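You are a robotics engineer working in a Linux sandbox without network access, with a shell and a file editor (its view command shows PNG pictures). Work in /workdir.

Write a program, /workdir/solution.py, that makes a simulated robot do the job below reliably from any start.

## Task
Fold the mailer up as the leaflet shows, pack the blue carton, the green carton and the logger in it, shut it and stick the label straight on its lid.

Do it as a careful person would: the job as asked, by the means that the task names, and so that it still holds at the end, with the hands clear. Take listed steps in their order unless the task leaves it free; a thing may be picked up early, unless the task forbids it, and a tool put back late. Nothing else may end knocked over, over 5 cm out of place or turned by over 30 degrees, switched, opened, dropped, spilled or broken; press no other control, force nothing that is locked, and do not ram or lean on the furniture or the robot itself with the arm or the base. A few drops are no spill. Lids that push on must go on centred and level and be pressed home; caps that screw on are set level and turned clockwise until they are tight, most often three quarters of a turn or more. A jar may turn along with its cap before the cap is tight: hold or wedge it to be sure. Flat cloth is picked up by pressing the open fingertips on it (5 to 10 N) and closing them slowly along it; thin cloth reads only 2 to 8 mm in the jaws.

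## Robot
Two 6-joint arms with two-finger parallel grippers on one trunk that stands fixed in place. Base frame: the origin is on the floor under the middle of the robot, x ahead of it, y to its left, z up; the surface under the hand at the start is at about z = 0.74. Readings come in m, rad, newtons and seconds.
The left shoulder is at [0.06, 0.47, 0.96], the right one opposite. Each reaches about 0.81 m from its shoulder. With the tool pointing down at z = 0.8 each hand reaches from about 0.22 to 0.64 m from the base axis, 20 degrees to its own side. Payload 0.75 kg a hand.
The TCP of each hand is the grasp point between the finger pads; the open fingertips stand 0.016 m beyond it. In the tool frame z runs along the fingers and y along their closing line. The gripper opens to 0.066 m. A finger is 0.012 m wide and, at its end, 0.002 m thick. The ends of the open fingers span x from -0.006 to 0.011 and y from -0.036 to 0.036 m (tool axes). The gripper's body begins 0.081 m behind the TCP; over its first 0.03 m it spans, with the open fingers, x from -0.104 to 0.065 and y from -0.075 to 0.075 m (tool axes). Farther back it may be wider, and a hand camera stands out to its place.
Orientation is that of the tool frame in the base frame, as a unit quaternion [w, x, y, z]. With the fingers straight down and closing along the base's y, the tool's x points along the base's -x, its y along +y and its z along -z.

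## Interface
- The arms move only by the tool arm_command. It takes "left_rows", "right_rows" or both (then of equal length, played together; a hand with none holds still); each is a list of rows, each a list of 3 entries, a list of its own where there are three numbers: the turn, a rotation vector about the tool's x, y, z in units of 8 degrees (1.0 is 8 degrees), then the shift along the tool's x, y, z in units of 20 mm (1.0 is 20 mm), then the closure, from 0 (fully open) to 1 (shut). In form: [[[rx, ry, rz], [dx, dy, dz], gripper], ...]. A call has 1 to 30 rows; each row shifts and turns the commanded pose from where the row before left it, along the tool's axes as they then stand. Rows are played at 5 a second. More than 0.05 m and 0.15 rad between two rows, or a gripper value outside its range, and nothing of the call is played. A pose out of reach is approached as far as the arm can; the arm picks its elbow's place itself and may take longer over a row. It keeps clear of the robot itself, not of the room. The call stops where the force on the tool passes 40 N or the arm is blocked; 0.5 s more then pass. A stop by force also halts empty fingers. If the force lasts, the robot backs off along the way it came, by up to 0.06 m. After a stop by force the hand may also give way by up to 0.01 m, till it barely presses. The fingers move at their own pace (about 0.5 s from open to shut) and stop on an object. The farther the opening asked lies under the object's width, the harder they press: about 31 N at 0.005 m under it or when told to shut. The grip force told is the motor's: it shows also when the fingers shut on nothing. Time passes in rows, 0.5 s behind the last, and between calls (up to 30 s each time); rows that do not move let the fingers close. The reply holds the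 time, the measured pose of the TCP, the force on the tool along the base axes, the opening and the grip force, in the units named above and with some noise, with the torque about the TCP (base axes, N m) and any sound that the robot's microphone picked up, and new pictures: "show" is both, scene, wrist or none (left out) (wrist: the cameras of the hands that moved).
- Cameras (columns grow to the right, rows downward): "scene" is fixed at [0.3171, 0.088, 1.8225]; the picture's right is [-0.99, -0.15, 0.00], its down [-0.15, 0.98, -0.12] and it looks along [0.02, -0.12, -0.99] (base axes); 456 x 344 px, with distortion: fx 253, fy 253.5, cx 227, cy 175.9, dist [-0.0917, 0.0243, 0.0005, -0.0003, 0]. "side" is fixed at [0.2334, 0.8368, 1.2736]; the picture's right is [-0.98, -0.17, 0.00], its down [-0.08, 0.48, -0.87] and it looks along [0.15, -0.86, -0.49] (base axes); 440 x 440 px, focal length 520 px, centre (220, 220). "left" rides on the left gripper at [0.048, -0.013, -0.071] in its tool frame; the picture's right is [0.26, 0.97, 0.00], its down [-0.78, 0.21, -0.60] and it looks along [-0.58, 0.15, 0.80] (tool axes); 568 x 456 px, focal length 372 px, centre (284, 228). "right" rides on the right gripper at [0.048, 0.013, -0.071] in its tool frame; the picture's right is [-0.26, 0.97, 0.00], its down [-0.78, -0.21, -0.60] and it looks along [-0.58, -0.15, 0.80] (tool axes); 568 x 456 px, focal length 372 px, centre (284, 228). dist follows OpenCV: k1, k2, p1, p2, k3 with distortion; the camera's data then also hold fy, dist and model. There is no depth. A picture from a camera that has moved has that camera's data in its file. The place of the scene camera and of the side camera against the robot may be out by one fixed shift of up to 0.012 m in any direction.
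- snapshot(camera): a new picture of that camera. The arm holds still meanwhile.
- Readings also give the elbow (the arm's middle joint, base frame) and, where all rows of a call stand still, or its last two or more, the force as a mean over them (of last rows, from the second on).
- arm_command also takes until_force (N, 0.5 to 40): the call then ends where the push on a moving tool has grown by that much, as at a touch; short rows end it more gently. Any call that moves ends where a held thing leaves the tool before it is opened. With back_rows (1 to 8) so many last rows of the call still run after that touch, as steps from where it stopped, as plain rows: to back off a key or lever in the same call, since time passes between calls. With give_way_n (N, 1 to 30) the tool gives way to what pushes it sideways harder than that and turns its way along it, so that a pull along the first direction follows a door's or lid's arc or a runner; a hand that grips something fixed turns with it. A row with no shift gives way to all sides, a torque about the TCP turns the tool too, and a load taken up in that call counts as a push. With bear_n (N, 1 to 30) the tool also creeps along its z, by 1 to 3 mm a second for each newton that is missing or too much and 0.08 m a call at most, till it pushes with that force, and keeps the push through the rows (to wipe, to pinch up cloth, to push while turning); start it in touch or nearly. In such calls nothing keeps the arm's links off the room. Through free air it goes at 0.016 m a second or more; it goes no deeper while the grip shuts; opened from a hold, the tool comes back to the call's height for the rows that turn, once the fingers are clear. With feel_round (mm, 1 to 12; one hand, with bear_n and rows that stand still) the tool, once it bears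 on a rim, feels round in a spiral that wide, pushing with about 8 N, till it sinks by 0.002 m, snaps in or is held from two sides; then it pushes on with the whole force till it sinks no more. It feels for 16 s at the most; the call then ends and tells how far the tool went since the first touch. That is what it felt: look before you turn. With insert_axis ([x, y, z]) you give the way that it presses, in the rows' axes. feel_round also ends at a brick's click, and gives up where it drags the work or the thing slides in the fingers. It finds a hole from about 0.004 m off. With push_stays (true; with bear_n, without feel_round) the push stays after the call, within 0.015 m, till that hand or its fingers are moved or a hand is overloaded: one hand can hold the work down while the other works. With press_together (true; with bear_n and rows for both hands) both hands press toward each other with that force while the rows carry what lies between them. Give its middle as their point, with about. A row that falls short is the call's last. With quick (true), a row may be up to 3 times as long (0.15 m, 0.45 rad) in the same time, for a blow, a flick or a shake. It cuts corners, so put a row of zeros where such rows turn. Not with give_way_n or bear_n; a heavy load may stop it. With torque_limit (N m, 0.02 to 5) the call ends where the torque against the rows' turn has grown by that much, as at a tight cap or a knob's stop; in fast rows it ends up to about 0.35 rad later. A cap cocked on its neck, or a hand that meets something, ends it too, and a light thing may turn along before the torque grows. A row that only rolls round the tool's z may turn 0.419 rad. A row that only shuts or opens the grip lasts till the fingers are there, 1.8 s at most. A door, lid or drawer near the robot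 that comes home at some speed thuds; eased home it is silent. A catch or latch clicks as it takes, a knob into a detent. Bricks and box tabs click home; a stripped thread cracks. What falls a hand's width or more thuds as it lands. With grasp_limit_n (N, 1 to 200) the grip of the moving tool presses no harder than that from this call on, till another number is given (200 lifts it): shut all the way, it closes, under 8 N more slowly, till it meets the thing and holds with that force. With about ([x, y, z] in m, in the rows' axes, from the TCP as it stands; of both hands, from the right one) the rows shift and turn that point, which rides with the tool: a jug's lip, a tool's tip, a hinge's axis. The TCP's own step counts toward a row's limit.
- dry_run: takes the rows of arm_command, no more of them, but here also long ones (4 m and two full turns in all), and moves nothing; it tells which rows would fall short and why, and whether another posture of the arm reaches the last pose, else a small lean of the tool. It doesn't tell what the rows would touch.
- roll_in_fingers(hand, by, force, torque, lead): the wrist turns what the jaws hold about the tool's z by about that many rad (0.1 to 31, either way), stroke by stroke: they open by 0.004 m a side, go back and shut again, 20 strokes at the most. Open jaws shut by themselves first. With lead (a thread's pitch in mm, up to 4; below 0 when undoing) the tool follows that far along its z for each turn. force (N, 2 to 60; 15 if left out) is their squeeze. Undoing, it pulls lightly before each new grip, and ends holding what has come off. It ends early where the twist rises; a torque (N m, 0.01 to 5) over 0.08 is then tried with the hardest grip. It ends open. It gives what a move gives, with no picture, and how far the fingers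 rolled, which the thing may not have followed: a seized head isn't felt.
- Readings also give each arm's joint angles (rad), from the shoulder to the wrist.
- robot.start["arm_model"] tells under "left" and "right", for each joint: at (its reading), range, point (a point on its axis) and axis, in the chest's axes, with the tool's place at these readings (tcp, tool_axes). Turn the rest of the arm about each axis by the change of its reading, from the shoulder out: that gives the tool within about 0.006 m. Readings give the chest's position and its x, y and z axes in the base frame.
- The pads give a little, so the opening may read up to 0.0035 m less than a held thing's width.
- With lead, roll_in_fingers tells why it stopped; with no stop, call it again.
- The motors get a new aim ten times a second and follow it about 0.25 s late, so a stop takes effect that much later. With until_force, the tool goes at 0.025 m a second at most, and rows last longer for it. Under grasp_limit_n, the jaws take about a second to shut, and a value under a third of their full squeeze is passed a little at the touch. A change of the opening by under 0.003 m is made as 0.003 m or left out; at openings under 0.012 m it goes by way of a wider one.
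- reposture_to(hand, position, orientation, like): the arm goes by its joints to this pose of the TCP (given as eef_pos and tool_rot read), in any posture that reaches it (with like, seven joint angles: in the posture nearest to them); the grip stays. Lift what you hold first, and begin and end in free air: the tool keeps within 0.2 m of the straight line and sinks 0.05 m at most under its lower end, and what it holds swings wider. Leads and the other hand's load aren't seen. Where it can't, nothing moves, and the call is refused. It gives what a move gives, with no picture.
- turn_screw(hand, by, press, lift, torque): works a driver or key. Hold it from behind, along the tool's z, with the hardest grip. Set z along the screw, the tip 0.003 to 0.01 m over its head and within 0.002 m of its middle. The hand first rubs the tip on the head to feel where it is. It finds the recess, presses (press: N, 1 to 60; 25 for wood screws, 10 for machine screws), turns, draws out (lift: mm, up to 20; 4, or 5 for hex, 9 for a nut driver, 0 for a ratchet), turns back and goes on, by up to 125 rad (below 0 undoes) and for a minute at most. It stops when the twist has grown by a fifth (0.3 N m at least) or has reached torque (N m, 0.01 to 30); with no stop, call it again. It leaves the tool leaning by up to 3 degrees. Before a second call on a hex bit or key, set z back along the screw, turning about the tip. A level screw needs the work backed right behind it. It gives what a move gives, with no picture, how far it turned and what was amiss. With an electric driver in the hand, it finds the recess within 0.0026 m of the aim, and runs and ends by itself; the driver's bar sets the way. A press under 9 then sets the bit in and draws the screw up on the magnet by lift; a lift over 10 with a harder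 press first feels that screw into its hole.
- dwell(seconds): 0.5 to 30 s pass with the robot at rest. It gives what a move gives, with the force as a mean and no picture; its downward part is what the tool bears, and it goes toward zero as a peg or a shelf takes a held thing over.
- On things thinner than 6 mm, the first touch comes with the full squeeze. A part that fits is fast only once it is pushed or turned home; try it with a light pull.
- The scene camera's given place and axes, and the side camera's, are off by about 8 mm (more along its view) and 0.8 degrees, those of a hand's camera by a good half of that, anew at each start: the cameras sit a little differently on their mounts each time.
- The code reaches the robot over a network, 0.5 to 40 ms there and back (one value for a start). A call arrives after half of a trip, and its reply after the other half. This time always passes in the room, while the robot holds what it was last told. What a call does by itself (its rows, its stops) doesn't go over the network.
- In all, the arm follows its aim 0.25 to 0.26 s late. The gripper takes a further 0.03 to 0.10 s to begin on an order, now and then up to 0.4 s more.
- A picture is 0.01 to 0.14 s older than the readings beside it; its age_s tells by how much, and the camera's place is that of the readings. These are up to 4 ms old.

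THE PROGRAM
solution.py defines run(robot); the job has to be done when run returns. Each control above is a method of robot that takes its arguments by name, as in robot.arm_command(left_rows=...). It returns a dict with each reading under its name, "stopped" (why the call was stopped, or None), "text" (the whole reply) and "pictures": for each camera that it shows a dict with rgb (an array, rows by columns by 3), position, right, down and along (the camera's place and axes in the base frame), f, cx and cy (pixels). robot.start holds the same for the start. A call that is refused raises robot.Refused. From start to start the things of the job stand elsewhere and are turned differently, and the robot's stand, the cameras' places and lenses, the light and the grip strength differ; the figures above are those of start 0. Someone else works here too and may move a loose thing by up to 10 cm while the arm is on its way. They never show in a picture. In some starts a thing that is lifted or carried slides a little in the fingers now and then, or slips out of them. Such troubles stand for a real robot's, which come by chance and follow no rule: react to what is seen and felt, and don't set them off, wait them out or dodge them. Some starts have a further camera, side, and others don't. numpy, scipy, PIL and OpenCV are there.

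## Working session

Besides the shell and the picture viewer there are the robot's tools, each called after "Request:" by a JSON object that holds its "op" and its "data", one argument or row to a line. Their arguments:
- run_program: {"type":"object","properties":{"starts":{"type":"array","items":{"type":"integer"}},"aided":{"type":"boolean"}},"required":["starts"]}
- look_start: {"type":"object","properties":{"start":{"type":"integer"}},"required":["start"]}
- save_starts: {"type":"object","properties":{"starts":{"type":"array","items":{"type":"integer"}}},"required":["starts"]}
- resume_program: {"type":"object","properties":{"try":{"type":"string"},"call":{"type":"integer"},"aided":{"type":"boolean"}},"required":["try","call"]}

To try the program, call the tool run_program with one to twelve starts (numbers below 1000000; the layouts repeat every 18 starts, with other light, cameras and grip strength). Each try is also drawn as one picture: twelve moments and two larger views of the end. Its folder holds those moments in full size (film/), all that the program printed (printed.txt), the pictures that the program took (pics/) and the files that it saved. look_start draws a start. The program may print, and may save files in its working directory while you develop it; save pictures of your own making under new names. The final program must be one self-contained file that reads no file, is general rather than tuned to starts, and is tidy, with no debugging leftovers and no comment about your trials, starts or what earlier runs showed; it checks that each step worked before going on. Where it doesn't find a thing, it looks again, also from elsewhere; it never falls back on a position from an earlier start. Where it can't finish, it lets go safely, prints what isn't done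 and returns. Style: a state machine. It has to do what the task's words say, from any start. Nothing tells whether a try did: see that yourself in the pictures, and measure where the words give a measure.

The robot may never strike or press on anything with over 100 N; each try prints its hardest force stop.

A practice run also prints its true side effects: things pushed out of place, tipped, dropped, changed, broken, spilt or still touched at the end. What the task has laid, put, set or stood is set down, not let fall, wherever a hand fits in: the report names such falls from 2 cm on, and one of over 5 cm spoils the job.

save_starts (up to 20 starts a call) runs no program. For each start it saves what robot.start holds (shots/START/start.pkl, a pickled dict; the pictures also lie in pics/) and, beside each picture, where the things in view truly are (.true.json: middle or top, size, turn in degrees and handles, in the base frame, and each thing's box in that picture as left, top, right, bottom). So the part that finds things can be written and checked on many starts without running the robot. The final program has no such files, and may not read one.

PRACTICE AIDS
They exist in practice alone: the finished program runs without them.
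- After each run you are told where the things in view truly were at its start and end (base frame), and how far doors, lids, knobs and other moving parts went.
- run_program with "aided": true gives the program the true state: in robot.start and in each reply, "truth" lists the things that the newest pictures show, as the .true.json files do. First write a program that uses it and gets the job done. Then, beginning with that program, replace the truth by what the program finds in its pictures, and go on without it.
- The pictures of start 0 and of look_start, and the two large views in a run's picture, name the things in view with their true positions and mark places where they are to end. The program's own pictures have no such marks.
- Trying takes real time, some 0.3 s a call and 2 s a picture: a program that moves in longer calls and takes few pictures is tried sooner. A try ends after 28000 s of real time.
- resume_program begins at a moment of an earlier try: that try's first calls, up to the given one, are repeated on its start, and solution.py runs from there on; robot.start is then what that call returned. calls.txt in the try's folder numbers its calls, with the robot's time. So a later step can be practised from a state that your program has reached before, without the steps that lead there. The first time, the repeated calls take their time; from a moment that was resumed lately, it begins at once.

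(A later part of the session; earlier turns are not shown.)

```bash
cd /workdir; cat dev/p5_job.py
```

```text
# ---------------------------------------------------------------- handling

class Hands(Body):
    """Moves in the mailer's frame, one hand holding it down; they can be rehearsed to choose its place."""

    def __init__(self, robot):
        super().__init__(robot)
        self.place = self.room = self.holder = self.rehearsed = None
        self.angles = {name: 0.0 for name in BLANK if name != 'floor'}

    def rolled(self, hand):
        return self.angles[hand + ' outer'] > 80 and self.angles[hand + ' top'] + self.angles[hand + ' inner'] > 165

    def rehearse(self, act):
        self.rehearsed = []
        act()
        poses, self.rehearsed, self.holder = self.rehearsed, None, None
        return poses

    def drive(self, ways, **options):
        if not self.move(ways, **options):
            raise Setback('a move was stopped')

    def go(self, hand, way, counter=0.7, **options):
        """Take a hand through poses in the mailer's frame, while the holding hand pushes back."""
        if self.rehearsed is not None:
            self.rehearsed += [(hand, pose) for pose in way]
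            return
        ways = {hand: way}
        if self.holder and self.holder[0] != hand:
            other, held = self.holder
            if any(pose.push[:2].any() for pose in way) or self.arms[other].push[:2].any():
                ways[other] = [held._replace(push=held.push - counter * pose.push * [1, 1, 0]) for pose in way]
        self.drive({name: [placed(pose, self.place) for pose in poses] for name, poses in ways.items()}, **options)

    def work(self, hand, way, step=0.006, **options):
        self.go(hand, way, touching=True, step=step, **options)

    def fly(self, goals):
        """Over everything on the table to poses in the base frame."""
        height = max(0.92, TABLE + card_points(self.angles)[:, 2].max() + 0.05)
        if not self.travel(goals, height):
            raise Setback('a move was stopped')

    def hover(self, goals):
        """To poses over the mailer, and a last look at it from there."""
        if self.rehearsed is not None:
            self.rehearsed += goals.items()
            return
        self.fly({hand: placed(pose, self.place) for hand, pose in goals.items()})
        self.confirm()

    def hold(self, hand, pose, force=16):
        self.go(hand, [shifted(pose, 0, 0, 11)])
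        pressing = pose._replace(push=pose.push - force * Z)
        self.work(hand, [shifted(pose, 0, 0, 0), pressing], step=0.004)
        self.keep(hand, pressing)

    def keep(self, hand, pressing):
        self.holder = (hand, pressing)
        self.arms[hand].planted = self.rehearsed is None

    def release(self):
        (hand, held), self.holder = self.holder, None
        self.arms[hand].planted = False
        clear = shifted(held, 0, 0, 12)
        self.work(hand, [shifted(held, 0, 0, 0), clear, clear._replace(p=clear.p - 0.07 * clear.R[:, 2])], step=0.025)

    def wait(self, seconds=6):
        """A bent crease takes its set within a few seconds."""
        if self.rehearsed is None:
            self.take(self.robot.dwell(seconds=seconds))

    def fingertip(self, hand, finger=0):
        """Where a fingertip is, in the terms of reach_to."""
        arm = self.arms[hand]
        p, R = arm.pose()
        tip = p + R @ mm(2.3, SIDE[hand] * finger * (arm.width * 500 + 1), TIP * 1000)
        return 1000 * (tip - origin(self.place)) @ rot(Z, self.place[2]) * [1, SIDE[hand], 1]

    def feel(self, hand, finger, low, high):
        return low if self.rehearsed is not None else np.clip(self.fingertip(hand, finger)[2], low, high)

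    def gauge(self, hand, low, high, trouble):
        """The opening in millimetres, which must lie within the bounds."""
        width = (low + high) / 2 if self.rehearsed is not None else self.arms[hand].width * 1000
        if not low <= width <= high:
            raise Setback(trouble)
        return width

    def back_off(self):
        """Ease off, open the jaws a little and draw both hands back along their fingers."""
        self.holder = None
        ways = {}
        for hand, arm in self.arms.items():
            arm.planted = False
            p, R = arm.pose()
            eased = Pose(p, R, min(OPEN, arm.width + 0.012))
            clear = eased._replace(p=arm.raised(p - 0.04 * R[:, 2], R, p[2] + 0.07)) if p[2] < 0.95 else eased
            ways[hand] = [eased] * 3 + [clear]
        self.move(ways, touching=True, step=0.015, grasp_limit_n=200)

    def bring(self, acts):
        """Choose one of the acts, and move the mailer to where that is within reach and clear of the other things."""
        for _ in range(4):
            k, goal = self.room.choose([self.rehearse(act) for act in acts], self.place, self.angles)
            if goal is self.place:
                break
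            (self.drag if self.angles['front'] > 55 and self.angles['lid'] < 60 else self.slide)(goal)
            self.inspect()
        return acts[k]

    def easiest(self, choices, goal):
        """Of several sets of poses, the one that fits best both here and at the goal."""
        return min(choices, key=lambda poses: self.room.cost(list(poses.items()), [self.place, goal]).max())

    def slide(self, goal):
        """Press on the flat blank, or on the shut mailer's side walls, with both hands and slide it."""
        shut = self.angles['lid'] >= 60
        spots = [(0, 91, 57)] if shut else [(u, v, 1) for u in (50, 80, 20, 110, 150) for v in (80, 100, 120) if u < 110 or v < 120]
        choices = [{hand: reach_to(hand, spots[i], (22, 5, 0)) for hand in HANDS} for i in range(len(spots))]
        poses = self.easiest(choices, goal)
        self.hover({hand: shifted(pose, 0, 0, 80) for hand, pose in poses.items()})
        start, force = self.place, 11

        def at(pose, t, height=0, press=0, pull=0):
            here, ahead = (placed(shifted(pose, 0, 0, height), start + (goal - start) * s) for s in (t, t + 0.01))
            return here._replace(push=press * (pull * unit(ahead.p - here.p) - Z))

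        self.drive({hand: [at(pose, 0, 11)] for hand, pose in poses.items()})
        self.drive({hand: [at(pose, 0), at(pose, 0, 0, force)] for hand, pose in poses.items()}, step=0.004, touching=True)
        self.drive({hand: [at(pose, t, 0, force, 0.35) for t in np.linspace(0.1, 1, 10)] for hand, pose in poses.items()},
                   step=0.006, touching=True, rest=2)
        self.place = goal
        self.drive({hand: [at(pose, 1), at(pose, 1, 70)] for hand, pose in poses.items()}, touching=True)

    def drag(self, goal):
        """Pinch the front wall and lead the mailer by it."""
        c, s = cos_sin(self.angles['front'])
        low = 39 if all(map(self.rolled, HANDS)) else 33

        def grip(hand, out=0, opening=30, lift=0):
            at = (-54 - (low + out) * c, 45, 1.4 + (low + out) * s + lift)
            return reach_to(hand, at, (8, (90 - self.angles['front']) / 2, 90), opening)

        hand, = self.easiest([{hand: grip(hand)} for hand in HANDS], goal)
        self.fly({OTHER[hand]: aside(OTHER[hand])})
        self.hover({hand: grip(hand, 55)})
        self.go(hand, [grip(hand)], step=0.012)
        self.work(hand, [grip(hand, 0, 0)], rest=3)
        self.gauge(hand, 0.7, 6, 'the front wall is not between the fingers')
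        self.drive({hand: [placed(grip(hand, 0, 0, 1.5), self.place + (goal - self.place) * t) for t in np.linspace(0, 1, 5)]},
                   step=0.01, rest=2)
        self.place = goal
        self.work(hand, [grip(hand, 0, 0), grip(hand)], rest=2)
        self.go(hand, [grip(hand, 60)])


def aside(hand):
    """Drawn back over the robot's own stand, out of the scene camera's way."""
    return placed(reach_to(hand, (145, 235, 250), (0, 0, 80), 66), (0, 0, 0))


def lid_point(lid, along, tuck=0, beyond=0, off=0):
    """(u, z) of a point on the lid, or beyond its far crease on the tuck flap, and off its outer face."""
    c, s = cos_sin(lid)
    point = np.array([54 - along * s, 56.3 + along * c])
    c, s = cos_sin(lid + tuck)
    return point + beyond * np.array([-s, c]) + off * np.array([c, s])


class Folding(Hands):
    """The acts that fold the mailer."""

    def pry(self, edge, outward, top, force, hand):
        """Plant one finger on the card, close the other on its edge and tip the hand, so that the panel stays raised."""
        spin, finger = (0, -1) if outward[1] else (90, -outward[0])
        at = (*(np.array(edge) - 63.5 * np.array(outward)), 2)
        level = 2.9 + 0.5 * self.attempt

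        def pose(tipped, width=66, order=66, press=18):
            lean = level - tipped
            return reach_to(hand, at, (lean * outward[1], -lean * outward[0], spin), width, finger,
                            (0, 0, -press))._replace(opening=order / 1000)

        self.hover({hand: shifted(pose(0), 0, 0, 75)})
        self.hold(hand, pose(0, press=0), 18)
        self.holder = None
        self.work(hand, [pose(0, 63, 54)], rest=4, grasp_limit_n=force)
        self.arms[hand].planted = False
        self.work(hand, [pose(t, 63, 54) for t in (0.4, 0.8, 1.2, 1.6, 2)], rest=1)
        width = self.gauge(hand, 56.5, 66.5, 'the finger missed the edge')
        way = [pose(t, width - 7 * (1 - cos_sin(t)[0]), 48) for t in (3, 4, 7, top / 2, top)]
        self.work(hand, way, turn=0.04, rest=15)
        eased = way[-1]._replace(push=way[-1].push / 2)
        opened = eased._replace(opening=OPEN)
        self.work(hand, [eased, opened], rest=1)
        self.work(hand, [shifted(opened, 0, 0, 0), shifted(opened, 0, 0, 70)], step=0.025, grasp_limit_n=200)

    def raise_front(self, hand):
        """Sweep the pried front wall up and past upright with a finger's pad."""
        other, start = OTHER[hand], np.clip(self.angles['front'], 12, 70)
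        holder = reach_to(other, (20, 58, 1), (0, 0, 0), 66)

        def pad(u, z, push=(0, 0, 0)):
            return reach_to(hand, (u, 70, z), (25, 7, 90), 66, -1, push)

        def on_edge(angle):
            c, s = cos_sin(angle)
            return pad(-51 - 54.8 * c, 7 + 54.8 * max(0, s - 0.34) * (0.9 if angle < 50 else 0.8), (5, 0, 2 * (angle > 25)))

        def on_face(angle):
            c, s = cos_sin(angle)
            return pad(-54 - 40 * c - 1.4 * s, 1.4 + 40 * s - 1.4 * c + 3 * (angle > 100), (3 * s, 0, 3 * c))

        self.hover({hand: pad(-118, 90), other: shifted(holder, 0, 0, 100)})
        self.hold(other, holder)
        self.go(hand, [pad(-118, 40), pad(-116, 7)])
        self.work(hand, [shifted(on_edge(start), 0, 0, 0)] + [on_edge(a) for a in (start, 32, 42, 55) if a >= start], step=0.004)
        self.work(hand, [on_face(a) for a in (70, 80, 90, 100, 110, 118, 125, 131, 137)])
        self.wait()
        self.go(hand, [pad(-54, 45), pad(-78, 45), pad(-82, 100)])
        self.release()

    def raise_back(self, hand):
        """Carry the lid over by the side edge of its tuck flap; the back wall goes with it."""
        other, start = OTHER[hand], self.angles['back']

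        def edge(angle, out=0, push=0):
            radius, v, lean, swing = (np.interp(angle, (0, 8, 25, 60, 90, 120, 142), row) for row in (
                (186, 186, 184, 182, 176, 170, 165), (74, 66, 54, 52, 52, 52, 52),
                (42, 50, 62, 62, 58, 45, 35), (0, 0, 0, -8, -15, -18, -20)))
            c, s = cos_sin(angle)
            return reach_to(hand, (54 + radius * c, v + out, 1.4 + radius * s), (lean, 0, 0, swing), 66, 1, (0, -push, 0))

        def sweep(*angles):
            self.work(hand, [edge(a, push=np.interp(a, (8, 30), (2, 0))) for a in angles], step=0.015)

        def under(v, z, push=(0, 0, 0)):
            return reach_to(hand, (240, v, z), (42, 0, 0), 66, 1, push)

        beside = reach_to(other, (-10, 185, 1), (10, 0, -90), 66)
        if start < 25:
            floor = reach_to(other, (-5, 30, 1), (15, 0, -90), 30)
            self.hover({hand: under(92, 90), other: shifted(floor, 0, 0, 110)})
            self.hold(other, floor)
            self.go(hand, [under(92, 10)])
            self.work(hand, [under(90, 0), under(90, -1, (0, 0, -3))], step=0.002)
            z = self.feel(hand, 1, -4, 3) + 1
            self.work(hand, [under(90, z), under(74, z), under(74, z, (0, -2, 0))], step=0.004)
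            sweep(4, 8, 16, 25, 36, 48, 60, 70, 78)
            self.wait(4)
            sweep(66, 54, 42, 30)
            self.release()
            self.go(other, [shifted(floor, 0, 20 * SIDE[other], 110), shifted(beside, 0, 0, 110)])
        else:
            self.hover({hand: shifted(edge(start - 12, 110), 0, 0, 40), other: shifted(beside, 0, 0, 110)})
            self.go(hand, [edge(start - 12, 70), edge(start - 12)])
        self.hold(other, beside)
        sweep(*(a for a in (40, 50, 60, 70, 80, 90, 100, 110, 120, 130, 141) if a > start - 12))
        self.wait()
        sweep(130, 118, 106, 94, 82, 70, 64)
        self.go(hand, [shifted(edge(64, 138), 0, 0, 20)])
        self.release()

    def fold_ear(self, wall, hand):
        """Push an ear round past its place with a fingertip."""
        back = wall == 'back'
        sign, other = (1 if back else -1), OTHER[hand]
        c, s = cos_sin(self.angles[wall])
        inward, hinge = np.array([-sign * s, 0, c]), np.array([sign * (54 + 24 * c), 92.4, 1.4 + 24 * s])

        def finger(angle, out=0, up=0):
            c, s = cos_sin(angle)
            at = hinge + np.interp(angle, (0, 90, 150), (41, 38, 34)) * (c * Y + s * inward) + \
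                np.interp(angle, (0, 90), (2, 6)) * (s * Y - c * inward) + [0, out, up]
            if not back:
                return reach_to(hand, at, (10, np.interp(angle, (0, 60), (-6, 0)), 90), 0, 1)
            tilt = (np.interp(angle, (25, 60, 90), (30, 16, 12)), np.interp(angle, (0, 30, 60, 100), (0, 4, 12, 17)), 90)
            return reach_to(hand, at, tilt, np.interp(angle, (40, 90), (66, 30)), 1)

        first, peak = (-22, 136) if back else (-50, 132)
        holder = reach_to(other, (-7, 112, 1), (0, 19, 0), 66)
        self.hover({other: shifted(holder, 0, 0, 110), hand: finger(first, 45 if back else 10, 90)})
        self.hold(other, holder)
        self.go(hand, [finger(first, 45, 15), finger(first, 20)] if back else [finger(first, 10)])
        peak += 5 * self.attempt
        self.work(hand, [finger(a) for a in (*range(first, 30, 13), *range(30, peak - 3, 8), peak)], step=0.012)
        self.wait()
        self.work(hand, [finger(a) for a in (120, 105, 90, 75, 58)], step=0.012)
        self.go(hand, [finger(58, 30, 45), finger(58, 35, 80)])
        self.release()

    def raise_side(self, hand):
        """Slip a finger under the pried side flap and lift it."""
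        other = OTHER[hand]

        def under(v, z, push=0):
            return reach_to(hand, (-6, v, z), (32, 0, 0), 66, 1, (0, -push, 0))

        def lift(angle):
            c, s = cos_sin(angle)
            radius = np.interp(angle, (0, 20, 60, 90), (107, 106, 98, 95))
            inward, upward = np.interp(angle, (20, 50), (2, 0)), np.interp(angle, (0, 10), (0, 1.4))
            return reach_to(hand, (-6, 95.8 + radius * c + 1.4 * s, radius * s),
                            (np.interp(angle, (20, 70), (32, 22)), np.interp(angle, (20, 70), (0, 10)), 0),
                            np.interp(angle, (50, 90), (66, 35)), 1, (0, -inward * c - upward * s, upward * c - inward * s))

        holder = reach_to(other, (-10, 45, 1), (0, 3, -90), 40)
        self.hover({other: shifted(holder, 0, 0, 110), hand: under(218, 90)})
        self.hold(other, holder)
        self.go(hand, [under(218, 12)])
        self.work(hand, [under(218, 2), under(204, 2, 1)], step=0.003)
        self.work(hand, [lift(a) for a in (4, 8, 14, 20, 30, 40, 50, 60, 70, 80, 90, 96)])
        self.wait(5)
        self.go(hand, [reach_to(hand, (-6, v, z), (22, 10, 0), 35, 1)
                       for v, z in ((130, 88), (170, 70), (190, 75), (235, 85), (235, 140))], step=0.012)
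        self.release()

    def on_ears(self, hand, share, force, v, lift=0):
        """Both fingertips on the upper edges of a side's ears, with the end walls that share of the way to upright."""
        tips = []
        for sign, wall, along in ((-1, 'front', 44), (1, 'back', 35)):
            c, s = cos_sin(self.angles[wall] + (88 - self.angles[wall]) * share)
            height = 37 + (49.6 - along) * 0.596
            tips.append(np.array([sign * (54 + height * c - along * s), 1.4 + height * s + along * c]))
        (u, z), span = (tips[0] + tips[1]) / 2, tips[1] - tips[0]
        return reach_to(hand, (u, v, z + lift), (20, 0, -90, np.degrees(np.arctan2(span[1], span[0]))),
                        np.linalg.norm(span) - 2, 0, (0, -0.15 * force, -force))

    def hold_wall(self, hand, goals):
        """Hover with one hand over its finished side wall, then hold the mailer down there."""
        holder = reach_to(hand, (-20, 94, 58), (38, 0, 90), 40)
        self.hover({hand: shifted(holder, 0, 16 * SIDE[hand], 72), **goals})
        self.hold(hand, holder, 18)

    def roll_side(self, hand):
        """Stand a side wall up, roll its inner wall over the ears and pinch the two together."""
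        other = OTHER[hand]

        def outside(v, z, push=0):
            return reach_to(hand, (-16, v, z), (30, 10, 0), 52, -1, (0, -push, 0))

        def over(angle):
            c, s = cos_sin(angle)
            radius = np.interp(angle, (0, 90, 120, 160), (38, 38, 40, 43))
            v = np.interp(angle, (20, 100), (95.8, 89.2)) - radius * s + 2.4 * c
            z = np.interp(angle, (20, 100), (62, 56)) + radius * c + 2.4 * s
            lean = np.interp(angle, (70, 90, 120, 150, 160), (30, 25, 10, -4, -10))
            backing = np.interp(angle, (60, 85), (103, 98)) + max(0, -np.tan(np.radians(lean))) * (57 - z)
            opening = np.clip((backing - v) / cos_sin(lean)[0] - 2, 0, 66) if angle > 55 else 52
            push = (0, -3 * max(c, 0) - np.interp(angle, (60, 90, 130), (0, 1.5, 0)), -3 * s - np.interp(angle, (120, 150), (0, 2)))
            return reach_to(hand, (np.interp(angle, (90, 150), (-16, -9)), v, z),
                            (lean, np.interp(angle, (0, 60, 90, 120), (10, 13, 17, 24)), 0), opening, -1, push)

        def pinch(lean, width, force=0):
            c, s = cos_sin(lean)
            return reach_to(hand, (-9, 98.2 - 44 * s, 57 - 44 * c), (lean, 24, 0), width, 1, (0, 0, -force))._replace(opening=0.0)

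        if self.rolled(other):
            self.hold_wall(other, {hand: outside(190, 120)})
        else:
            self.hover({other: self.on_ears(other, 0, 0, 99, 70), hand: outside(190, 120)})
            self.go(other, [self.on_ears(other, 0, 0, 99, 8)])
            way = [self.on_ears(other, *row) for row in ((0, 3, 99), (0, 4, 86), (0.1, 10, 86), (0.4, 15, 86), (0.8, 18, 86), (1, 18, 86))]
            self.work(other, way, step=0.003)
            self.keep(other, way[-1])
        self.go(hand, [outside(190, 100), outside(185, 62)])
        self.work(hand, [outside(150, 90), outside(125, 94, 2)], step=0.008)
        self.work(hand, [over(a) for a in (0, 15, 30, 45, *range(60, 161, 10))], counter=0.6)
        self.work(hand, [pinch(-10, 12)], rest=4, turn=0.04)
        self.work(hand, [pinch(-10, 9, 12), pinch(-14, 9, 16)], rest=2, turn=0.04)
        opened = pinch(-14, 9)._replace(opening=0.03)
        self.work(hand, [pinch(-14, 9), opened], rest=2)
        self.go(hand, [opened._replace(p=opened.p - 0.07 * opened.R[:, 2])])
        self.release()

    def lock_side(self, hand):
        """Press on a rolled wall's top till its tabs click into the floor."""
        def top(z, force=0):
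            return reach_to(hand, (-12, 91, z), (10, 10, 90), 0, 0, (0, 0, -force))

        self.hover({hand: top(110)})
        self.go(hand, [top(67)])
        self.work(hand, [top(58), top(58, 22)], step=0.003, rest=2)
        self.work(hand, [top(58), top(120)], step=0.025)

    def fold_wing(self, hand):
        """Pinch a wing of the upright lid and turn it about its crease."""
        name = hand + ' wing'
        R, t = panel_poses({**self.angles, name: 0})['lid']
        hinge, axis = R @ BLANK[name][1] + t, R @ BLANK[name][2]
        lid = self.angles['back'] + self.angles['lid'] - 90

        def grip(angle, opening=0, up=0):
            u, z = lid_point(lid, 68 + up)
            return turned(reach_to(hand, (u, 113.4, z), (12, 0, 90, lid), opening), hinge, rot(axis, angle))

        start = np.clip(self.angles[name], 0, 90)
        self.hold_wall(OTHER[hand], {hand: grip(start, 40, 60)})
        self.go(hand, [grip(start, 40)], step=0.015)
        self.work(hand, [grip(start)], rest=3)
        self.gauge(hand, 0.7, 6, 'the wing is not between the fingers')
        self.work(hand, [grip(a) for a in np.linspace(start, 152 + 4 * self.attempt, 11)], step=0.025)
        self.wait()
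        self.work(hand, [grip(a) for a in (130, 115, 100, 84)] + [grip(84, 25)], step=0.025, rest=2)
        self.go(hand, [grip(84, 25, 60)])
        self.release()

    def fold_tuck(self, hand):
        """Pinch the tuck flap and bend it over, while the lid leans back to make room for the hand."""
        def grip(lid, tuck, opening=0, beyond=22, push=0):
            u, z = lid_point(lid, 105.4, tuck, beyond)
            return reach_to(hand, (u, 25, z), (18, 0, 90, lid + tuck), opening, 0, (push, 0, 0))

        lid, tuck = self.angles['back'] + self.angles['lid'] - 90, self.angles['tuck']
        self.hold_wall(OTHER[hand], {hand: grip(lid, tuck, 44, 80)})
        self.go(hand, [grip(lid, tuck, 44)], step=0.015)
        self.work(hand, [grip(lid, tuck)], rest=3)
        self.gauge(hand, 0.7, 6, 'the tuck flap is not between the fingers')
        self.work(hand, [grip(lid + (-33 - lid) * t ** 1.2, tuck + (96 - tuck) * t, push=min(4, 8 * t))
                         for t in np.linspace(0, 1, 7)[1:]], step=0.012)
        self.wait()
        self.work(hand, [grip(-25, 80), grip(-12, 54), grip(-12, 54, 25)], step=0.015, rest=2)
        self.go(hand, [grip(-12, 54, 25, 75)])
        self.release()

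    def shut_lid(self, hand):
        """Lead the lid down with a finger on the tuck flap, squeeze the flap in behind the front wall, and press the lid home."""
        def astride(lid, tuck, on_tuck=0, on_lid=0, squeeze=True, off=0):
            near, far = lid_point(lid, 105.4, tuck, 33, 1.4 + off), lid_point(lid, 80, off=1.4)
            span = far - near
            push = -on_tuck * np.array(cos_sin(lid + tuck)) - on_lid * np.array(cos_sin(lid))
            swing, opening = (np.degrees(np.arctan2(span[1], span[0])), np.linalg.norm(span) - 2) if squeeze else (0, 55)
            return reach_to(hand, (near[0], 25, near[1]), (10, 0, 90, swing), opening, -1, (push[0], 0, push[1]))

        def on_lid(lid, swing, force, off=0):
            (u, z), (c, s) = lid_point(lid, 80, off=1.4 + off), cos_sin(lid)
            return reach_to(hand, (u, 25, z), (10, 0, 90, swing), 50, 1, (-force * c, 0, -force * s))

        lid, tuck = self.angles['back'] + self.angles['lid'] - 90, np.clip(self.angles['tuck'], 45, 80)
        self.hold_wall(OTHER[hand], {hand: astride(lid, tuck, squeeze=False, off=35)})
        self.go(hand, [astride(lid, tuck, squeeze=False, off=8)])
        self.work(hand, [astride(lid + (52 - lid) * t, tuck + (max(tuck, 66) - tuck) * t, 3, squeeze=False)
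                         for t in np.linspace(0.2, 1, 5)], step=0.007)
        self.work(hand, [astride(*row) for row in ((52, 72, 4), (52, 80, 5), (52, 90, 5, 1), (53, 102, 6, 2), (55, 114, 6, 3),
                                                   (59, 114, 6, 3), (63, 113, 6, 3), (68, 110, 6, 3))], step=0.005, rest=2)
        self.work(hand, [on_lid(*row) for row in ((68, 38, 3), (68, 10, 3), (75, 5, 4), (83, 0, 4), (90, 0, 5), (91, 0, 8))], step=0.005)
        self.wait()
        self.work(hand, [on_lid(90, 0, 0), on_lid(90, 0, 0, 80)], step=0.02)
        self.release()
```

```bash
cd /workdir; cat dev/p6_run.py dev/devjob2.py; cat b.sh
```

```text
# ---------------------------------------------------------------- packing and labelling

ITEMS = {'logger': (70, 36, 18), 'green carton': (82, 40, 20), 'blue carton': (92, 44, 30)}
BERTHS = {'logger': (-39, -39), 'green carton': (10, -12), 'blue carton': (37, 37)}    # v where set in, v where left
LABEL = (90, 60)
LABEL_AT = (1.3, -20, 57.7)
STIFF, BITE, PINCH = 30, 12.5, 74      # the label's end that stays straight, how much of it the pads take, and their pitch

Thing = namedtuple('Thing', 'p R')


def relative(thing, to):
    return Thing((thing.p - to.p) @ to.R, to.R.T @ thing.R)


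def carrying(held, p, R, opening=0.0):
    """The hand's pose that brings a held thing to a position, in millimetres, and an orientation."""
    R = R @ held.R.T
    return Pose(mm(*p) - R @ held.p, R, opening / 1000)


def pinch_label(label, opening, ahead=0, up=0):
    """The hand astride the label's free end; as it closes, the far fingertip skims the label and the near pad lifts the end."""
    pads = rot(Y, PINCH)
    R = frame(pads @ X, -pads @ Z)
    past = np.hypot(opening, BITE) - STIFF
    c, s = cos_sin(PINCH - np.degrees(np.arctan2(opening, BITE)) if past < 0 else 0)
    far = mm(min(5, STIFF - LABEL[0] / 2 + past * c) + ahead, 0, 1.5 - past * s + up)
    return Pose(label.p + label.R @ (far - R @ mm(2.3, -opening / 2, TIP * 1000)), label.R @ R, opening / 1000)


class Packing(Folding):
    """The acts that fill and label the mailer."""

    def watch(self, hand, at, distance):
        """A pose in the mailer's frame from which the hand's camera looks at a point from the side."""
        R = reach_to(hand, at, (28, -16, 92)).R
        mount = self.arms[hand].mount
        return Pose(mm(*at) - R @ (mount[0] @ unit([0, -0.25, 1]) * distance + mount[1]), R, OPEN)

    def fetch(self, name, held):
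        hand, width = 'left', ITEMS[name][1]

        def grip(item, lift, opening):
            poses = [carrying(held, 1000 * item.p + lift * Z, item.R @ rot(Z, half), opening) for half in (0, 180)]
            return min(poses, key=lambda pose: self.arms[hand].strain(pose.p, pose.R))

        item = self.find_item(name)
        for _ in range(3):
            self.fly({hand: grip(item, 70, 66)})
            item, before = self.sight_item(name, item), item
            if np.linalg.norm(item.p - before.p) < 0.012:
                break
        self.drive({hand: [grip(item, 25, width + 18)]})
        self.drive({hand: [grip(item, 0, width + 18)]}, step=0.006)
        self.drive({hand: [grip(item, 0, 0)]}, touching=True, rest=3)
        self.gauge(hand, width - 5, width + 2, f'the {name} is not between the fingers')
        self.drive({hand: [grip(item, 30, 0)]}, step=0.01)

    def pack(self, name):
        """Carry an item over, lower it to the floor, push it up to its neighbour and let go."""
        hand, (_, width, height), (first, last) = 'left', ITEMS[name], BERTHS[name]
        depth = 11 if height < 25 else 13
        held = relative(Thing(np.zeros(3), np.eye(3)), reach_to(hand, (0, 0, height / 2 - depth), (0, 15, 180)))

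        def at(u, v, lift, opening=0):
            return carrying(held, (u, v, CARD * 1000 + height / 2 + lift), np.eye(3), opening)

        if self.rehearsed is None:
            self.fetch(name, held)
        self.hover({hand: at(-20, first, 95), 'right': self.watch('right', (0, -20, 40), 0.38)})
        self.go(hand, [at(0, first, 72)], step=0.012)
        self.gauge(hand, width - 5, width + 2, f'the {name} has slipped out of the fingers')
        if self.rehearsed is None:
            held = self.sight_held(name, held)
        self.go(hand, [at(0, first, 66), at(0, first, 8)], step=0.008)
        self.work(hand, [at(0, first, 2), at(0, last - (last != first), 2), at(0, last, -1)], step=0.003)
        self.work(hand, [at(0, last, 0), at(0, last, 0, width + 5)], rest=3)
        self.go(hand, [at(-5, last, 55, width + 5), at(-22, last, 105, width + 5)])

    def peel_label(self):
        """Pinch the label's free end and draw it off the feeder."""
        hand, ahead = 'right', 1.5 + 1.5 * self.attempt
        self.fly({hand: pinch_label(self.label, 66, 0, 85)})
        self.sight_label()
        self.drive({hand: [pinch_label(self.label, 66, 0, 45)]}, step=0.012)
        self.sight_label()
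        pinch = partial(pinch_label, self.label)
        self.drive({hand: [pinch(66, ahead, 12), pinch(66, ahead, 6), pinch(66, ahead)]}, step=0.008)
        self.drive({hand: [pinch(opening, ahead) for opening in range(60, -1, -4)]}, touching=True, rest=4)
        self.drive({hand: [pinch(0, 0, up) for up in (10, 25, 50, 105)]}, step=0.006, touching=True)

    def stick_label(self):
        """Set the label's far edge on the lid, lay the rest down, and draw the finger out from under it."""
        hand, other, pitch = 'right', 'left', 48
        (u, v, z), limp = LABEL_AT, LABEL[0] - STIFF
        tool = frame(rot(Y, pitch) @ X, -Z)
        hanging = tool.T @ rot(Y, pitch + 6)
        held = Thing(mm(2.3, 0, TIP * 1000 + STIFF - BITE) + hanging @ mm(limp, 0, 0), hanging)

        def edge(lift, ahead=0, opening=0):
            at = np.array([u + LABEL[0] / 2 + ahead, v, z + lift]) - opening / 2 * tool[:, 1]
            return carrying(held, at, tool @ hanging, opening)

        def laid(height, back=0, opening=0):
            c, s = cos_sin(pitch + 6)
            return edge(height - limp * s, limp * c - np.sqrt((limp - 0.6) ** 2 - height ** 2) - back, opening)

        def press(lift):
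            return reach_to(other, (u + 28, v, z + lift), (42, -18, 60), 0)

        if self.rehearsed is None:
            self.peel_label()
        self.hover({hand: edge(30), other: self.watch(other, (u + 20, v, z + 15), 0.27)})
        for lift in (9, 5):
            if self.rehearsed is None:
                held = self.sight_held_label(held)
            self.go(hand, [edge(lift)], step=0.006)
        self.work(hand, [edge(0)] + [laid(height) for height in (42, 34, 25, 16, 8, 1)], step=0.002)
        self.go(other, [press(60)])
        self.hold(other, press(0), 8)
        self.work(hand, [laid(1, 0, 14)], rest=2)
        self.work(hand, [laid(0, 28, 14)], step=0.003)
        self.go(hand, [shifted(laid(0, 33, 14), 0, 0, 50)])
        self.release()

    def smooth_label(self, hand):
        u, v, z = LABEL_AT

        def dab(along, lift, force=0):
            return reach_to(hand, (u + along, SIDE[hand] * v, z + lift), (0, 5, 0), 34, 0, (0, 0, -force))

        self.hover({hand: dab(38, 60), OTHER[hand]: self.watch(OTHER[hand], LABEL_AT, 0.34)})
        for along in np.linspace(37, -37, 6):
            self.work(hand, [dab(along, 8), dab(along, 0), dab(along, 0, 7), dab(along, 0, 7), dab(along, 0), dab(along, 8)], step=0.004)
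        self.go(hand, [dab(-38, 60)])


# ---------------------------------------------------------------- the job

State = namedtuple('State', 'name acts done tries')
SURVEY = ((60, 90, 0.30, (0, 0, 0)), (30, 110, 0.24, (10, -20, -35)), (70, 60, 0.30, (18, -8, 80)),
          (40, 60, 0.25, (45, -25, 0)), (20, 100, 0.24, (5, -20, 115)))


class Job(Packing):
    """The states of the job, and the looking that tells whether each is reached."""

    def __init__(self, robot):
        super().__init__(robot)
        self.attempt, self.things, self.finished = 0, {}, set()

    def aim_camera(self, hand, target, distance, tilt):
        arm = self.arms[hand]
        R = reach_to(hand, (0, 0, 0), tilt).R
        p = target - R @ (arm.mount[0] @ unit([0, -0.2, 1]) * distance + arm.mount[1])
        return Pose(arm.raised(p, R, 0.86), R, OPEN)

    def view(self, hand, distance=0.36):
        outward = 70 if self.angles[hand + ' outer'] < 60 else 25
        target = placed(reach_to(hand, (20, outward, 20), (0, 0, 0)), self.place).p
        return self.aim_camera(hand, target, distance, (11, 5, 65))

    def survey(self):
        """Find the blank, calibrate the arms and the cameras on it, and map what stands round it."""
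        first = [dict(prepare(self.robot.start['pictures'][name]), name=name) for name in self.fixed]
        self.fly({hand: aside(hand) for hand in HANDS})
        pictures = [self.look(name) for name in self.fixed]
        place, share = find_flat_blank(pictures[0])
        for hand in HANDS:
            for u, v, distance, tilt in SURVEY:
                target = placed(reach_to(hand, (u, v, -16), (0, 0, 0)), place).p
                self.fly({hand: self.aim_camera(hand, target, distance, tilt)})
                pictures.append(self.look(hand))
            self.fly({hand: aside(hand)})
        self.place = calibrate(self, pictures, place)
        if self.place is None:
            raise Setback('the blank was not seen well enough')
        for picture in first + pictures:
            picture['pose'] = self.fixed.get(picture['name']) or self.arms[picture['name']].camera(picture['q'])
        self.find_label()
        self.room = Room(self.arms, find_taken(first + pictures), self.label.p)

    def inspect(self):
        self.fly({hand: self.view(hand) for hand in HANDS})
        self.measure([self.look(name) for name in (*HANDS, 'scene')])

    def confirm(self):
        self.measure([self.look(name) for name in HANDS], False)

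    def edge_height(self, name):
        R, t = panel_poses(self.angles)[name]
        return 1000 * (BLANK[name][3] @ R.T + t)[:, 2].max() - CARD * 500

    def states(self):
        def bent(name, least):
            return lambda: self.angles[name] >= least

        def lifted(name, least):
            return lambda: self.edge_height(name) >= least

        def once(name, acts):
            def marked(act):
                act()
                if self.rehearsed is None:
                    self.finished.add(name)
            return State(name, [partial(marked, act) for act in acts], lambda: name in self.finished, 2)

        def either(act, *arguments):
            return [partial(act, *arguments, hand) for hand in HANDS]

        states = [State(f'pry the {hand} side flap', [partial(self.pry, (0, 210.6), (0, 1), 36, 10, hand)], lifted(hand + ' inner', 7), 4)
                  for hand in HANDS]
        states += [State('pry the front wall', either(self.pry, (-108.8, 75), (-1, 0), 38, 10), bent('front', 12), 4),
                   State('raise the front wall', either(self.raise_front), bent('front', 68), 3),
                   State('pry the tuck flap', either(self.pry, (263, 40), (1, 0), 32, 11), lifted('tuck', 7), 4),
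                   State('raise the back wall', either(self.raise_back), bent('back', 68), 3)]
        states += [State(f'fold the {hand} {wall} ear in', [partial(self.fold_ear, wall, hand)], bent(f'{hand} {wall} ear', 70), 3)
                   for hand in HANDS for wall in ('back', 'front')]
        states += [State(f'raise the {hand} side wall', [partial(self.raise_side, hand)], bent(hand + ' outer', 25), 3)
                   for hand in HANDS[::-1]]
        for hand in HANDS:
            states += [State(f'roll the {hand} inner wall in', [partial(self.roll_side, hand)], partial(self.rolled, hand), 3),
                       once(f'lock the {hand} side wall', [partial(self.lock_side, hand)])]
        states += [State(f'pack the {name}', [partial(self.pack, name)], partial(self.packed, name), 4) for name in ITEMS]
        states += [State(f'fold the {hand} wing in', [partial(self.fold_wing, hand)], bent(hand + ' wing', 74), 3) for hand in HANDS]
        return states + [
            State('bend the tuck flap', either(self.fold_tuck), bent('tuck', 42), 3),
            State('shut the lid', either(self.shut_lid), lambda: self.angles['lid'] > 85 and self.angles['tuck'] > 80, 3),
            State('stick the label on', [self.stick_label], self.labelled, 4),
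            once('smooth the label', either(self.smooth_label))]

    def achieve(self, state):
        """Act and look, till the state's goal is seen to hold."""
        for self.attempt in range(state.tries):
            if state.done():
                return
            try:
                self.bring(state.acts)()
            except Setback as setback:
                print(f'{state.name}: {setback}')
                self.back_off()
            self.inspect()
        if not state.done():
            raise Trouble(state.name)
import pickle, time, traceback, base64, zlib
np.set_printoptions(linewidth=200,suppress=True,precision=1)
class Spy:
    def __init__(s,robot): s.rb=robot; s.start=robot.start; s.Refused=robot.Refused; s.n=0; s.shots=0; s.truth={}; s.fresh=set(); s.note(robot.start)
    def note(s,r):
        for t in r.get('truth') or []: s.truth[t['name']]=t; s.fresh.add(t['name'])
        for l in r.get('text','').split('\n'):
            if ': [' not in l and not l.startswith(('time_s','left_gr','right_gr','left_hand','taken')) and l.strip() and 'picture' not in l and 'stops so far' not in l and 'held thing left' not in l: print('   >',s.n,l[:160])
        return r
    def __getattr__(s,k):
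        f=getattr(s.rb,k)
        def g(**kw):
            s.n+=1; s.shots+=k=='snapshot'; return s.note(f(**kw))
        return g
NAMES={'front':'front wall','back':'back wall','lid':'lid','tuck':'tuck flap'}
for _h in HANDS: NAMES.update({_h+' '+a:_h+' '+b for a,b in (('back ear','back ear'),('front ear','front ear'),('wing','lid wing'),('outer','outer wall'),('top','wall top'),('inner','inner wall'))})
def short(n): return n.replace('right ','R').replace('left ','L').replace('front ear','fe').replace('back ear','be').replace('outer','o').replace('top','t').replace('inner','i').replace('wing','w')
def true_place(spy): m=spy.truth['mailer']; return np.array([*m['centre'][:2],wrap(m['yaw']+90.,180)])
def true_angles(spy): return {k:spy.truth['mailer '+v]['now'] for k,v in NAMES.items() if 'mailer '+v in spy.truth}
def true_thing(spy,name):
    t=spy.truth[name]; return Thing(np.array(t['centre']),rot(Z,wrap(t['yaw']+90.,180) if name=='label' else t['yaw']))
CKPT=None; UNTIL=None; TRACE=False; SKIP=()
class Dev(Job):
    """logs and checkpoints"""
    log=[]; state=None; shown={}
    def look(s,name):
        p=super().look(name); p['shot']=s.robot.shots; return p
    def record(s,kind,pictures,**more):
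        keep=('name','pose','q','f','fy','cx','cy','dist','shot','position','right','down','along')
        s.log.append(dict(kind=kind,n=s.robot.n,state=s.state,attempt=s.attempt,pictures=[{k:p[k] for k in keep if k in p} for p in pictures],
            truth=dict(s.robot.truth),fresh=set(s.robot.fresh),place=s.place,angles=dict(s.angles),hands={h:(*a.pose(),a.width) for h,a in s.arms.items()},**more)); s.robot.fresh=set()
    def tell(s):
        a=true_angles(s.robot); ch={k:v for k,v in a.items() if abs(v-s.shown.get(k,0))>1.5}; s.shown={**s.shown,**ch}
        print(f'  [{s.robot.n}]',' '.join(f'{short(k)}={v:.0f}' for k,v in ch.items()),'|',true_place(s.robot)*[1000,1000,1],'tilt %d'%s.robot.truth['mailer']['tilt'] if s.robot.truth['mailer']['tilt'] else '')
    def inspect(s):
        super().inspect(); s.tell()
    def bring(s,acts):
        act=super().bring(acts)
        if len(acts)>1: print('  by',HANDS[acts.index(act)])
        return act
    def slide(s,goal): print('  slide',goal*[1000,1000,1]); super().slide(goal)
    def drag(s,goal): print('  drag',goal*[1000,1000,1]); super().drag(goal)
    def move(s,ways,**k):
        ok=super().move(ways,**k)
        if TRACE and s.place is not None and (k.get('touching') or not ok):
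            for h in ways:
                a=s.arms[h]; e=1000*(a.pose()[0]-a.last[0])@rot(Z,s.place[2])*[1,SIDE[h],1]; print('     ',s.robot.n,h[0],'tip',s.fingertip(h),'err',e,'F',a.force,'w %.1f'%(a.width*1000))
        return ok
    def save(s):
        d={k:tuple(v) if k=='label' else v for k,v in s.__dict__.items() if k not in ('robot','reply','room','arms','log')}
        pickle.dump(dict(n=s.robot.n,truth=s.robot.truth,d=d,arms={h:{k:tuple(v) if k=='last' else v for k,v in a.__dict__.items()} for h,a in s.arms.items()},room=s.room.layers),open(f'ck_{s.robot.n}.pkl','wb'))
    def load(s):
        c=pickle.loads(zlib.decompress(base64.b64decode(CKPT))); s.robot.n=c['n']; s.robot.truth=c['truth']; s.__dict__.update(c['d']); s.label=Thing(*s.label)
        for h,v in c['arms'].items(): a=Arm.__new__(Arm); a.__dict__.update(v); s.arms[h]=a
        s.room=Room.__new__(Room); s.room.arms=s.arms; s.room.layers=c['room']
class Aided(Dev):
    def measure(s,pictures,full=True):
        s.record('inspect' if full else 'confirm',pictures); p=true_place(s.robot)
        if not full and np.linalg.norm((p-s.place)[:2])>0.01: s.place=p; raise Setback('the mailer has moved')
        s.place=p; s.angles.update(true_angles(s.robot))
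    def find_item(s,name):
        s.fly({'left':aside('left')}); s.record('find item',[s.look('scene')],name=name); return true_thing(s.robot,name)
    def sight_item(s,name,item):
        s.record('item',[s.look('left')],name=name); return true_thing(s.robot,name)
    def sight_held(s,name,held):
        s.record('held',[s.look(h) for h in HANDS],name=name,held=tuple(held)); t=relative(true_thing(s.robot,name),Thing(*s.arms['left'].pose()))
        print('  held',name,(t.p-held.p)@held.R*1000,'tilt',s.robot.truth[name]['tilt']); return held._replace(p=t.p)
    def packed(s,name):
        t=relative(true_thing(s.robot,name),Thing(origin(s.place),rot(Z,s.place[2]))); ok=(np.abs(t.p)<[0.03,0.08,0.03]).all()
        if ok: print('  in',name,t.p*1000,'%.0f'%wrap(s.robot.truth[name]['yaw']-s.place[2],180),'tilt',s.robot.truth[name]['tilt'])
        return ok
    def find_label(s):
        if s.room: s.fly({'right':aside('right')})
        s.record('find label',[s.look('scene')]); s.label=true_thing(s.robot,'label')
    def sight_label(s):
        s.record('label',[s.look('right')]); s.label=true_thing(s.robot,'label')
    def sight_held_label(s,held):
        s.record('held label',[s.look(h) for h in HANDS],held=tuple(held)); t=s.robot.truth['label']
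        p,R=s.arms['right'].pose(); d=(np.array(t['centre'])-(p+R@(held.p-held.R@mm(45,0,0))))@rot(Z,s.place[2])*1000; print('  label off',d,t['yaw']+90-s.place[2],t['tilt'])
        if np.linalg.norm(d)>60: raise Setback('no label in hand')
        return held
    def labelled(s):
        t=relative(true_thing(s.robot,'label'),Thing(origin(s.place),rot(Z,s.place[2]))); ok=(np.abs(t.p)<[0.03,0.08,0.07]).all()
        if ok: print('  label at',t.p*1000,'%.0f'%wrap(s.robot.truth['label']['yaw']+90-s.place[2],180),s.robot.truth['label']['foot_top_z'])
        return ok
def run(robot):
    import contextlib
    with open('out.txt','w',buffering=1) as f, contextlib.redirect_stdout(f): run2(robot)
    print(''.join(open('out.txt').readlines()[-TAIL:]))
TAIL=3
def run2(robot):
    job=Aided(Spy(robot)); t0=time.time()
    try:
        if CKPT: job.load()
        else:
            job.survey(); print('survey',(job.place-true_place(job.robot))*[1000,1000,1],job.place*[1000,1000,1]); job.inspect()
        states=job.states(); names=[s.name for s in states]
        for state in states[names.index(job.state) if job.state else 0:]:
            job.state=state.name; job.save(); print(job.robot.n,state.name)
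            if state.name==UNTIL: break
            if state.name not in SKIP: job.achieve(state)
        else: job.labelled()
    except Exception: print(traceback.format_exc()[-500:])
    pickle.dump(job.log,open('log.pkl','wb')); print('calls',job.robot.n,'real %.0f s'%(time.time()-t0))
#!/bin/sh
# b.sh [run-prefix call] ['extra python'] : dev build, optionally with a checkpoint
cd /workdir/dev; cat p1_base.py p2_arm.py p3_see.py p4_plan.py p5_job.py p6_run.py devjob2.py > ../solution.py; cd ..
if [ $# -ge 2 ]; then ./ck.sh runs/$(ls runs | grep "^$1") $2; shift 2; fi
[ -n "$1" ] && printf '%s\n' "$1" >> solution.py
python3 -m py_compile solution.py
```

```bash
cd /workdir; for s in 0 1 5 8 9 10 12; do echo "== $s"; cat runs/068_start$s/out.txt | cut -c1-170; done
```

```text
== 0
survey [-5.6 -1.3 -0.6] [328.4 -29.3 -24.6]
  [30]  | [334. -28. -24.] 
30 pry the left side flap
  slide [330. -30.   0.]
  [41]  | [329. -29.   0.] 
  [56] Li=15 | [335. -38.   1.] 
56 pry the right side flap
  slide [320.  -0.   0.]
  [67]  | [326. -12.   2.] 
  [82] Ri=14 | [328.   0.   2.] 
82 pry the front wall
  slide [370.  -0.   0.]
   > 88 stopped in row 7 (right hand): the force on the tool passed its limit at 40 N (the readings are from after the stop); the commanded pose is now the measured one
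pry the front wall: a move was stopped
  [93]  | [348.   3.   0.] 
  slide [380.  -0.   0.]
   > 99 stopped in row 4 (left hand): the force on the tool passed its limit at 40 N (the readings are from after the stop); the commanded pose is now the measured one
pry the front wall: a move was stopped
  [104]  | [355.   3.   0.] 
  slide [380.  -0.   0.]
   > 110 stopped in row 7 (left hand): the force on the tool passed its limit at 40 N (the readings are from after the stop); the commanded pose is now the measured one
pry the front wall: a move was stopped
  [115]  | [366.   1.   1.] 
  by right
pry the front wall: the finger missed the edge
  [127]  | [365.   2.   1.] 
Traceback (most recent call last):
  File "solution.py", line 1550, in run2
    if state.name not in SKIP: job.achieve(state)
                               ~~~~~~~~~~~^^^^^^^
  File "solution.py", line 1449, in achieve
    raise Trouble(state.name)
<run_path>.Trouble: pry the front wall

calls 127 real 227 s
== 1
survey [ 7.9 -1.2 -0.9] [334.9  27.8 -38.9]
  [30]  | [327.  29. -38.] 
30 pry the left side flap
  slide [330.  30.   0.]
  [41]  | [331.  42. -14.] 
  [56] Li=15 | [332.  31. -14.] 
56 pry the right side flap
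pry the right side flap: the finger missed the edge
  [68]  | [333.  33. -14.] 
pry the right side flap: the finger missed the edge
  [80]  | [334.  35. -14.] 
pry the right side flap: the finger missed the edge
  [92]  | [336.  40. -14.] 
pry the right side flap: the finger missed the edge
  [104]  | [338.  46. -14.] 
Traceback (most recent call last):
  File "solution.py", line 1550, in run2
    if state.name not in SKIP: job.achieve(state)
                               ~~~~~~~~~~~^^^^^^^
  File "solution.py", line 1449, in achieve
    raise Trouble(state.name)
<run_path>.Trouble: pry the right side flap

calls 104 real 188 s
== 5
survey [-0.9 -1.8  0.2] [282.1  13.2   0.2]
  [30]  | [283.  15.   0.] 
30 pry the left side flap
  slide [320.  10.   0.]
  [41]  | [319.  10.   0.] 
  [56] Li=14 | [320.   2.  -1.] 
56 pry the right side flap
  [71] Ri=15 | [323.  11.   0.] 
71 pry the front wall
  slide [370.  10.   0.]
   > 77 stopped in row 6 (right hand): the force on the tool passed its limit at 40 N (the readings are from after the stop); the commanded pose is now the measured one
pry the front wall: a move was stopped
  [82]  | [342.  11.  -1.] 
  slide [380.  10.   0.]
   > 88 stopped in row 4 (right hand): the force on the tool passed its limit at 40 N (the readings are from after the stop); the commanded pose is now the measured one
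pry the front wall: a move was stopped
  [93]  | [348.  10.  -2.] 
  slide [380.  10.   0.]
  [104]  | [383.  10.   0.] 
  by left
pry the front wall: the finger missed the edge
  [116]  | [384.   9.   1.] 
  by left
pry the front wall: the finger missed the edge
  [128]  | [387.   8.   0.] 
Traceback (most recent call last):
  File "solution.py", line 1550, in run2
    if state.name not in SKIP: job.achieve(state)
                               ~~~~~~~~~~~^^^^^^^
  File "solution.py", line 1449, in achieve
    raise Trouble(state.name)
<run_path>.Trouble: pry the front wall

calls 128 real 233 s
== 8
survey [6.5 1.2 0.4] [279.5  54.2 -30.6]
  [30]  | [273.  53. -31.] 
30 pry the left side flap
  slide [320.  50.   0.]
  [41]  | [320.  60.  -4.] 
  [56] Li=16 | [322.  48.  -4.] 
56 pry the right side flap
  [71] Ri=15 | [327.  58.  -4.] 
71 pry the front wall
  slide [360.  30. -10.]
  [82]  | [361.  33. -11.] 
  by left
pry the front wall: the finger missed the edge
  [94]  | [360.  32. -11.] 
  by left
pry the front wall: the finger missed the edge
  [106]  | [360.  32. -11.] 
  by left
pry the front wall: the finger missed the edge
  [118]  | [363.  30. -11.] 
  by left
pry the front wall: the finger missed the edge
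  [130]  | [367.  27. -11.] 
Traceback (most recent call last):
  File "solution.py", line 1550, in run2
    if state.name not in SKIP: job.achieve(state)
                               ~~~~~~~~~~~^^^^^^^
  File "solution.py", line 1449, in achieve
    raise Trouble(state.name)
<run_path>.Trouble: pry the front wall

calls 130 real 235 s
== 9
survey [-3.7 -2.3 -0.1] [368.3  22.7 -12.1]
  [30]  | [372.  25. -12.] 
30 pry the left side flap
pry the left side flap: the finger missed the edge
  [42]  | [374.  25. -12.] 
pry the left side flap: the finger missed the edge
  [54]  | [375.  27. -12.] 
pry the left side flap: the finger missed the edge
  [66]  | [376.  24. -12.] 
pry the left side flap: the finger missed the edge
  [78]  | [376.  21. -12.] 
Traceback (most recent call last):
  File "solution.py", line 1550, in run2
    if state.name not in SKIP: job.achieve(state)
                               ~~~~~~~~~~~^^^^^^^
  File "solution.py", line 1449, in achieve
    raise Trouble(state.name)
<run_path>.Trouble: pry the left side flap

calls 78 real 157 s
== 10
survey [ 0.  -0.5  0.2] [258.   21.5  15.2]
  [30]  | [258.  22.  15.] 
30 pry the left side flap
  slide [320.  20.   0.]
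  [41]  | [323.  17.   1.] 
pry the left side flap: the finger missed the edge
  [53]  | [324.  16.   1.] 
pry the left side flap: the finger missed the edge
  [65]  | [325.  13.   1.] 
pry the left side flap: the finger missed the edge
  [77]  | [327.   8.   1.] 
pry the left side flap: the finger missed the edge
  [89]  | [328.   4.   1.] 
Traceback (most recent call last):
  File "solution.py", line 1550, in run2
    if state.name not in SKIP: job.achieve(state)
                               ~~~~~~~~~~~^^^^^^^
  File "solution.py", line 1449, in achieve
    raise Trouble(state.name)
<run_path>.Trouble: pry the left side flap

calls 89 real 182 s
== 12
survey [0.9 0.8 0.2] [333.9 111.8   1.2]
  [30]  | [333. 111.   1.] 
30 pry the left side flap
  [45] Li=14 | [336. 101.   1.] 
45 pry the right side flap
  slide [330.  80.   0.]
  [56]  | [331.  83.  -2.] 
pry the right side flap: the finger missed the edge
  [68]  | [332.  85.  -2.] 
pry the right side flap: the finger missed the edge
  [80]  | [333.  88.  -2.] 
pry the right side flap: the finger missed the edge
  [92]  | [333.  91.  -2.] 
pry the right side flap: the finger missed the edge
  [104]  | [335.  96.  -2.] 
Traceback (most recent call last):
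  File "solution.py", line 1550, in run2
    if state.name not in SKIP: job.achieve(state)
                               ~~~~~~~~~~~^^^^^^^
  File "solution.py", line 1449, in achieve
    raise Trouble(state.name)
<run_path>.Trouble: pry the right side flap

calls 104 real 215 s
```

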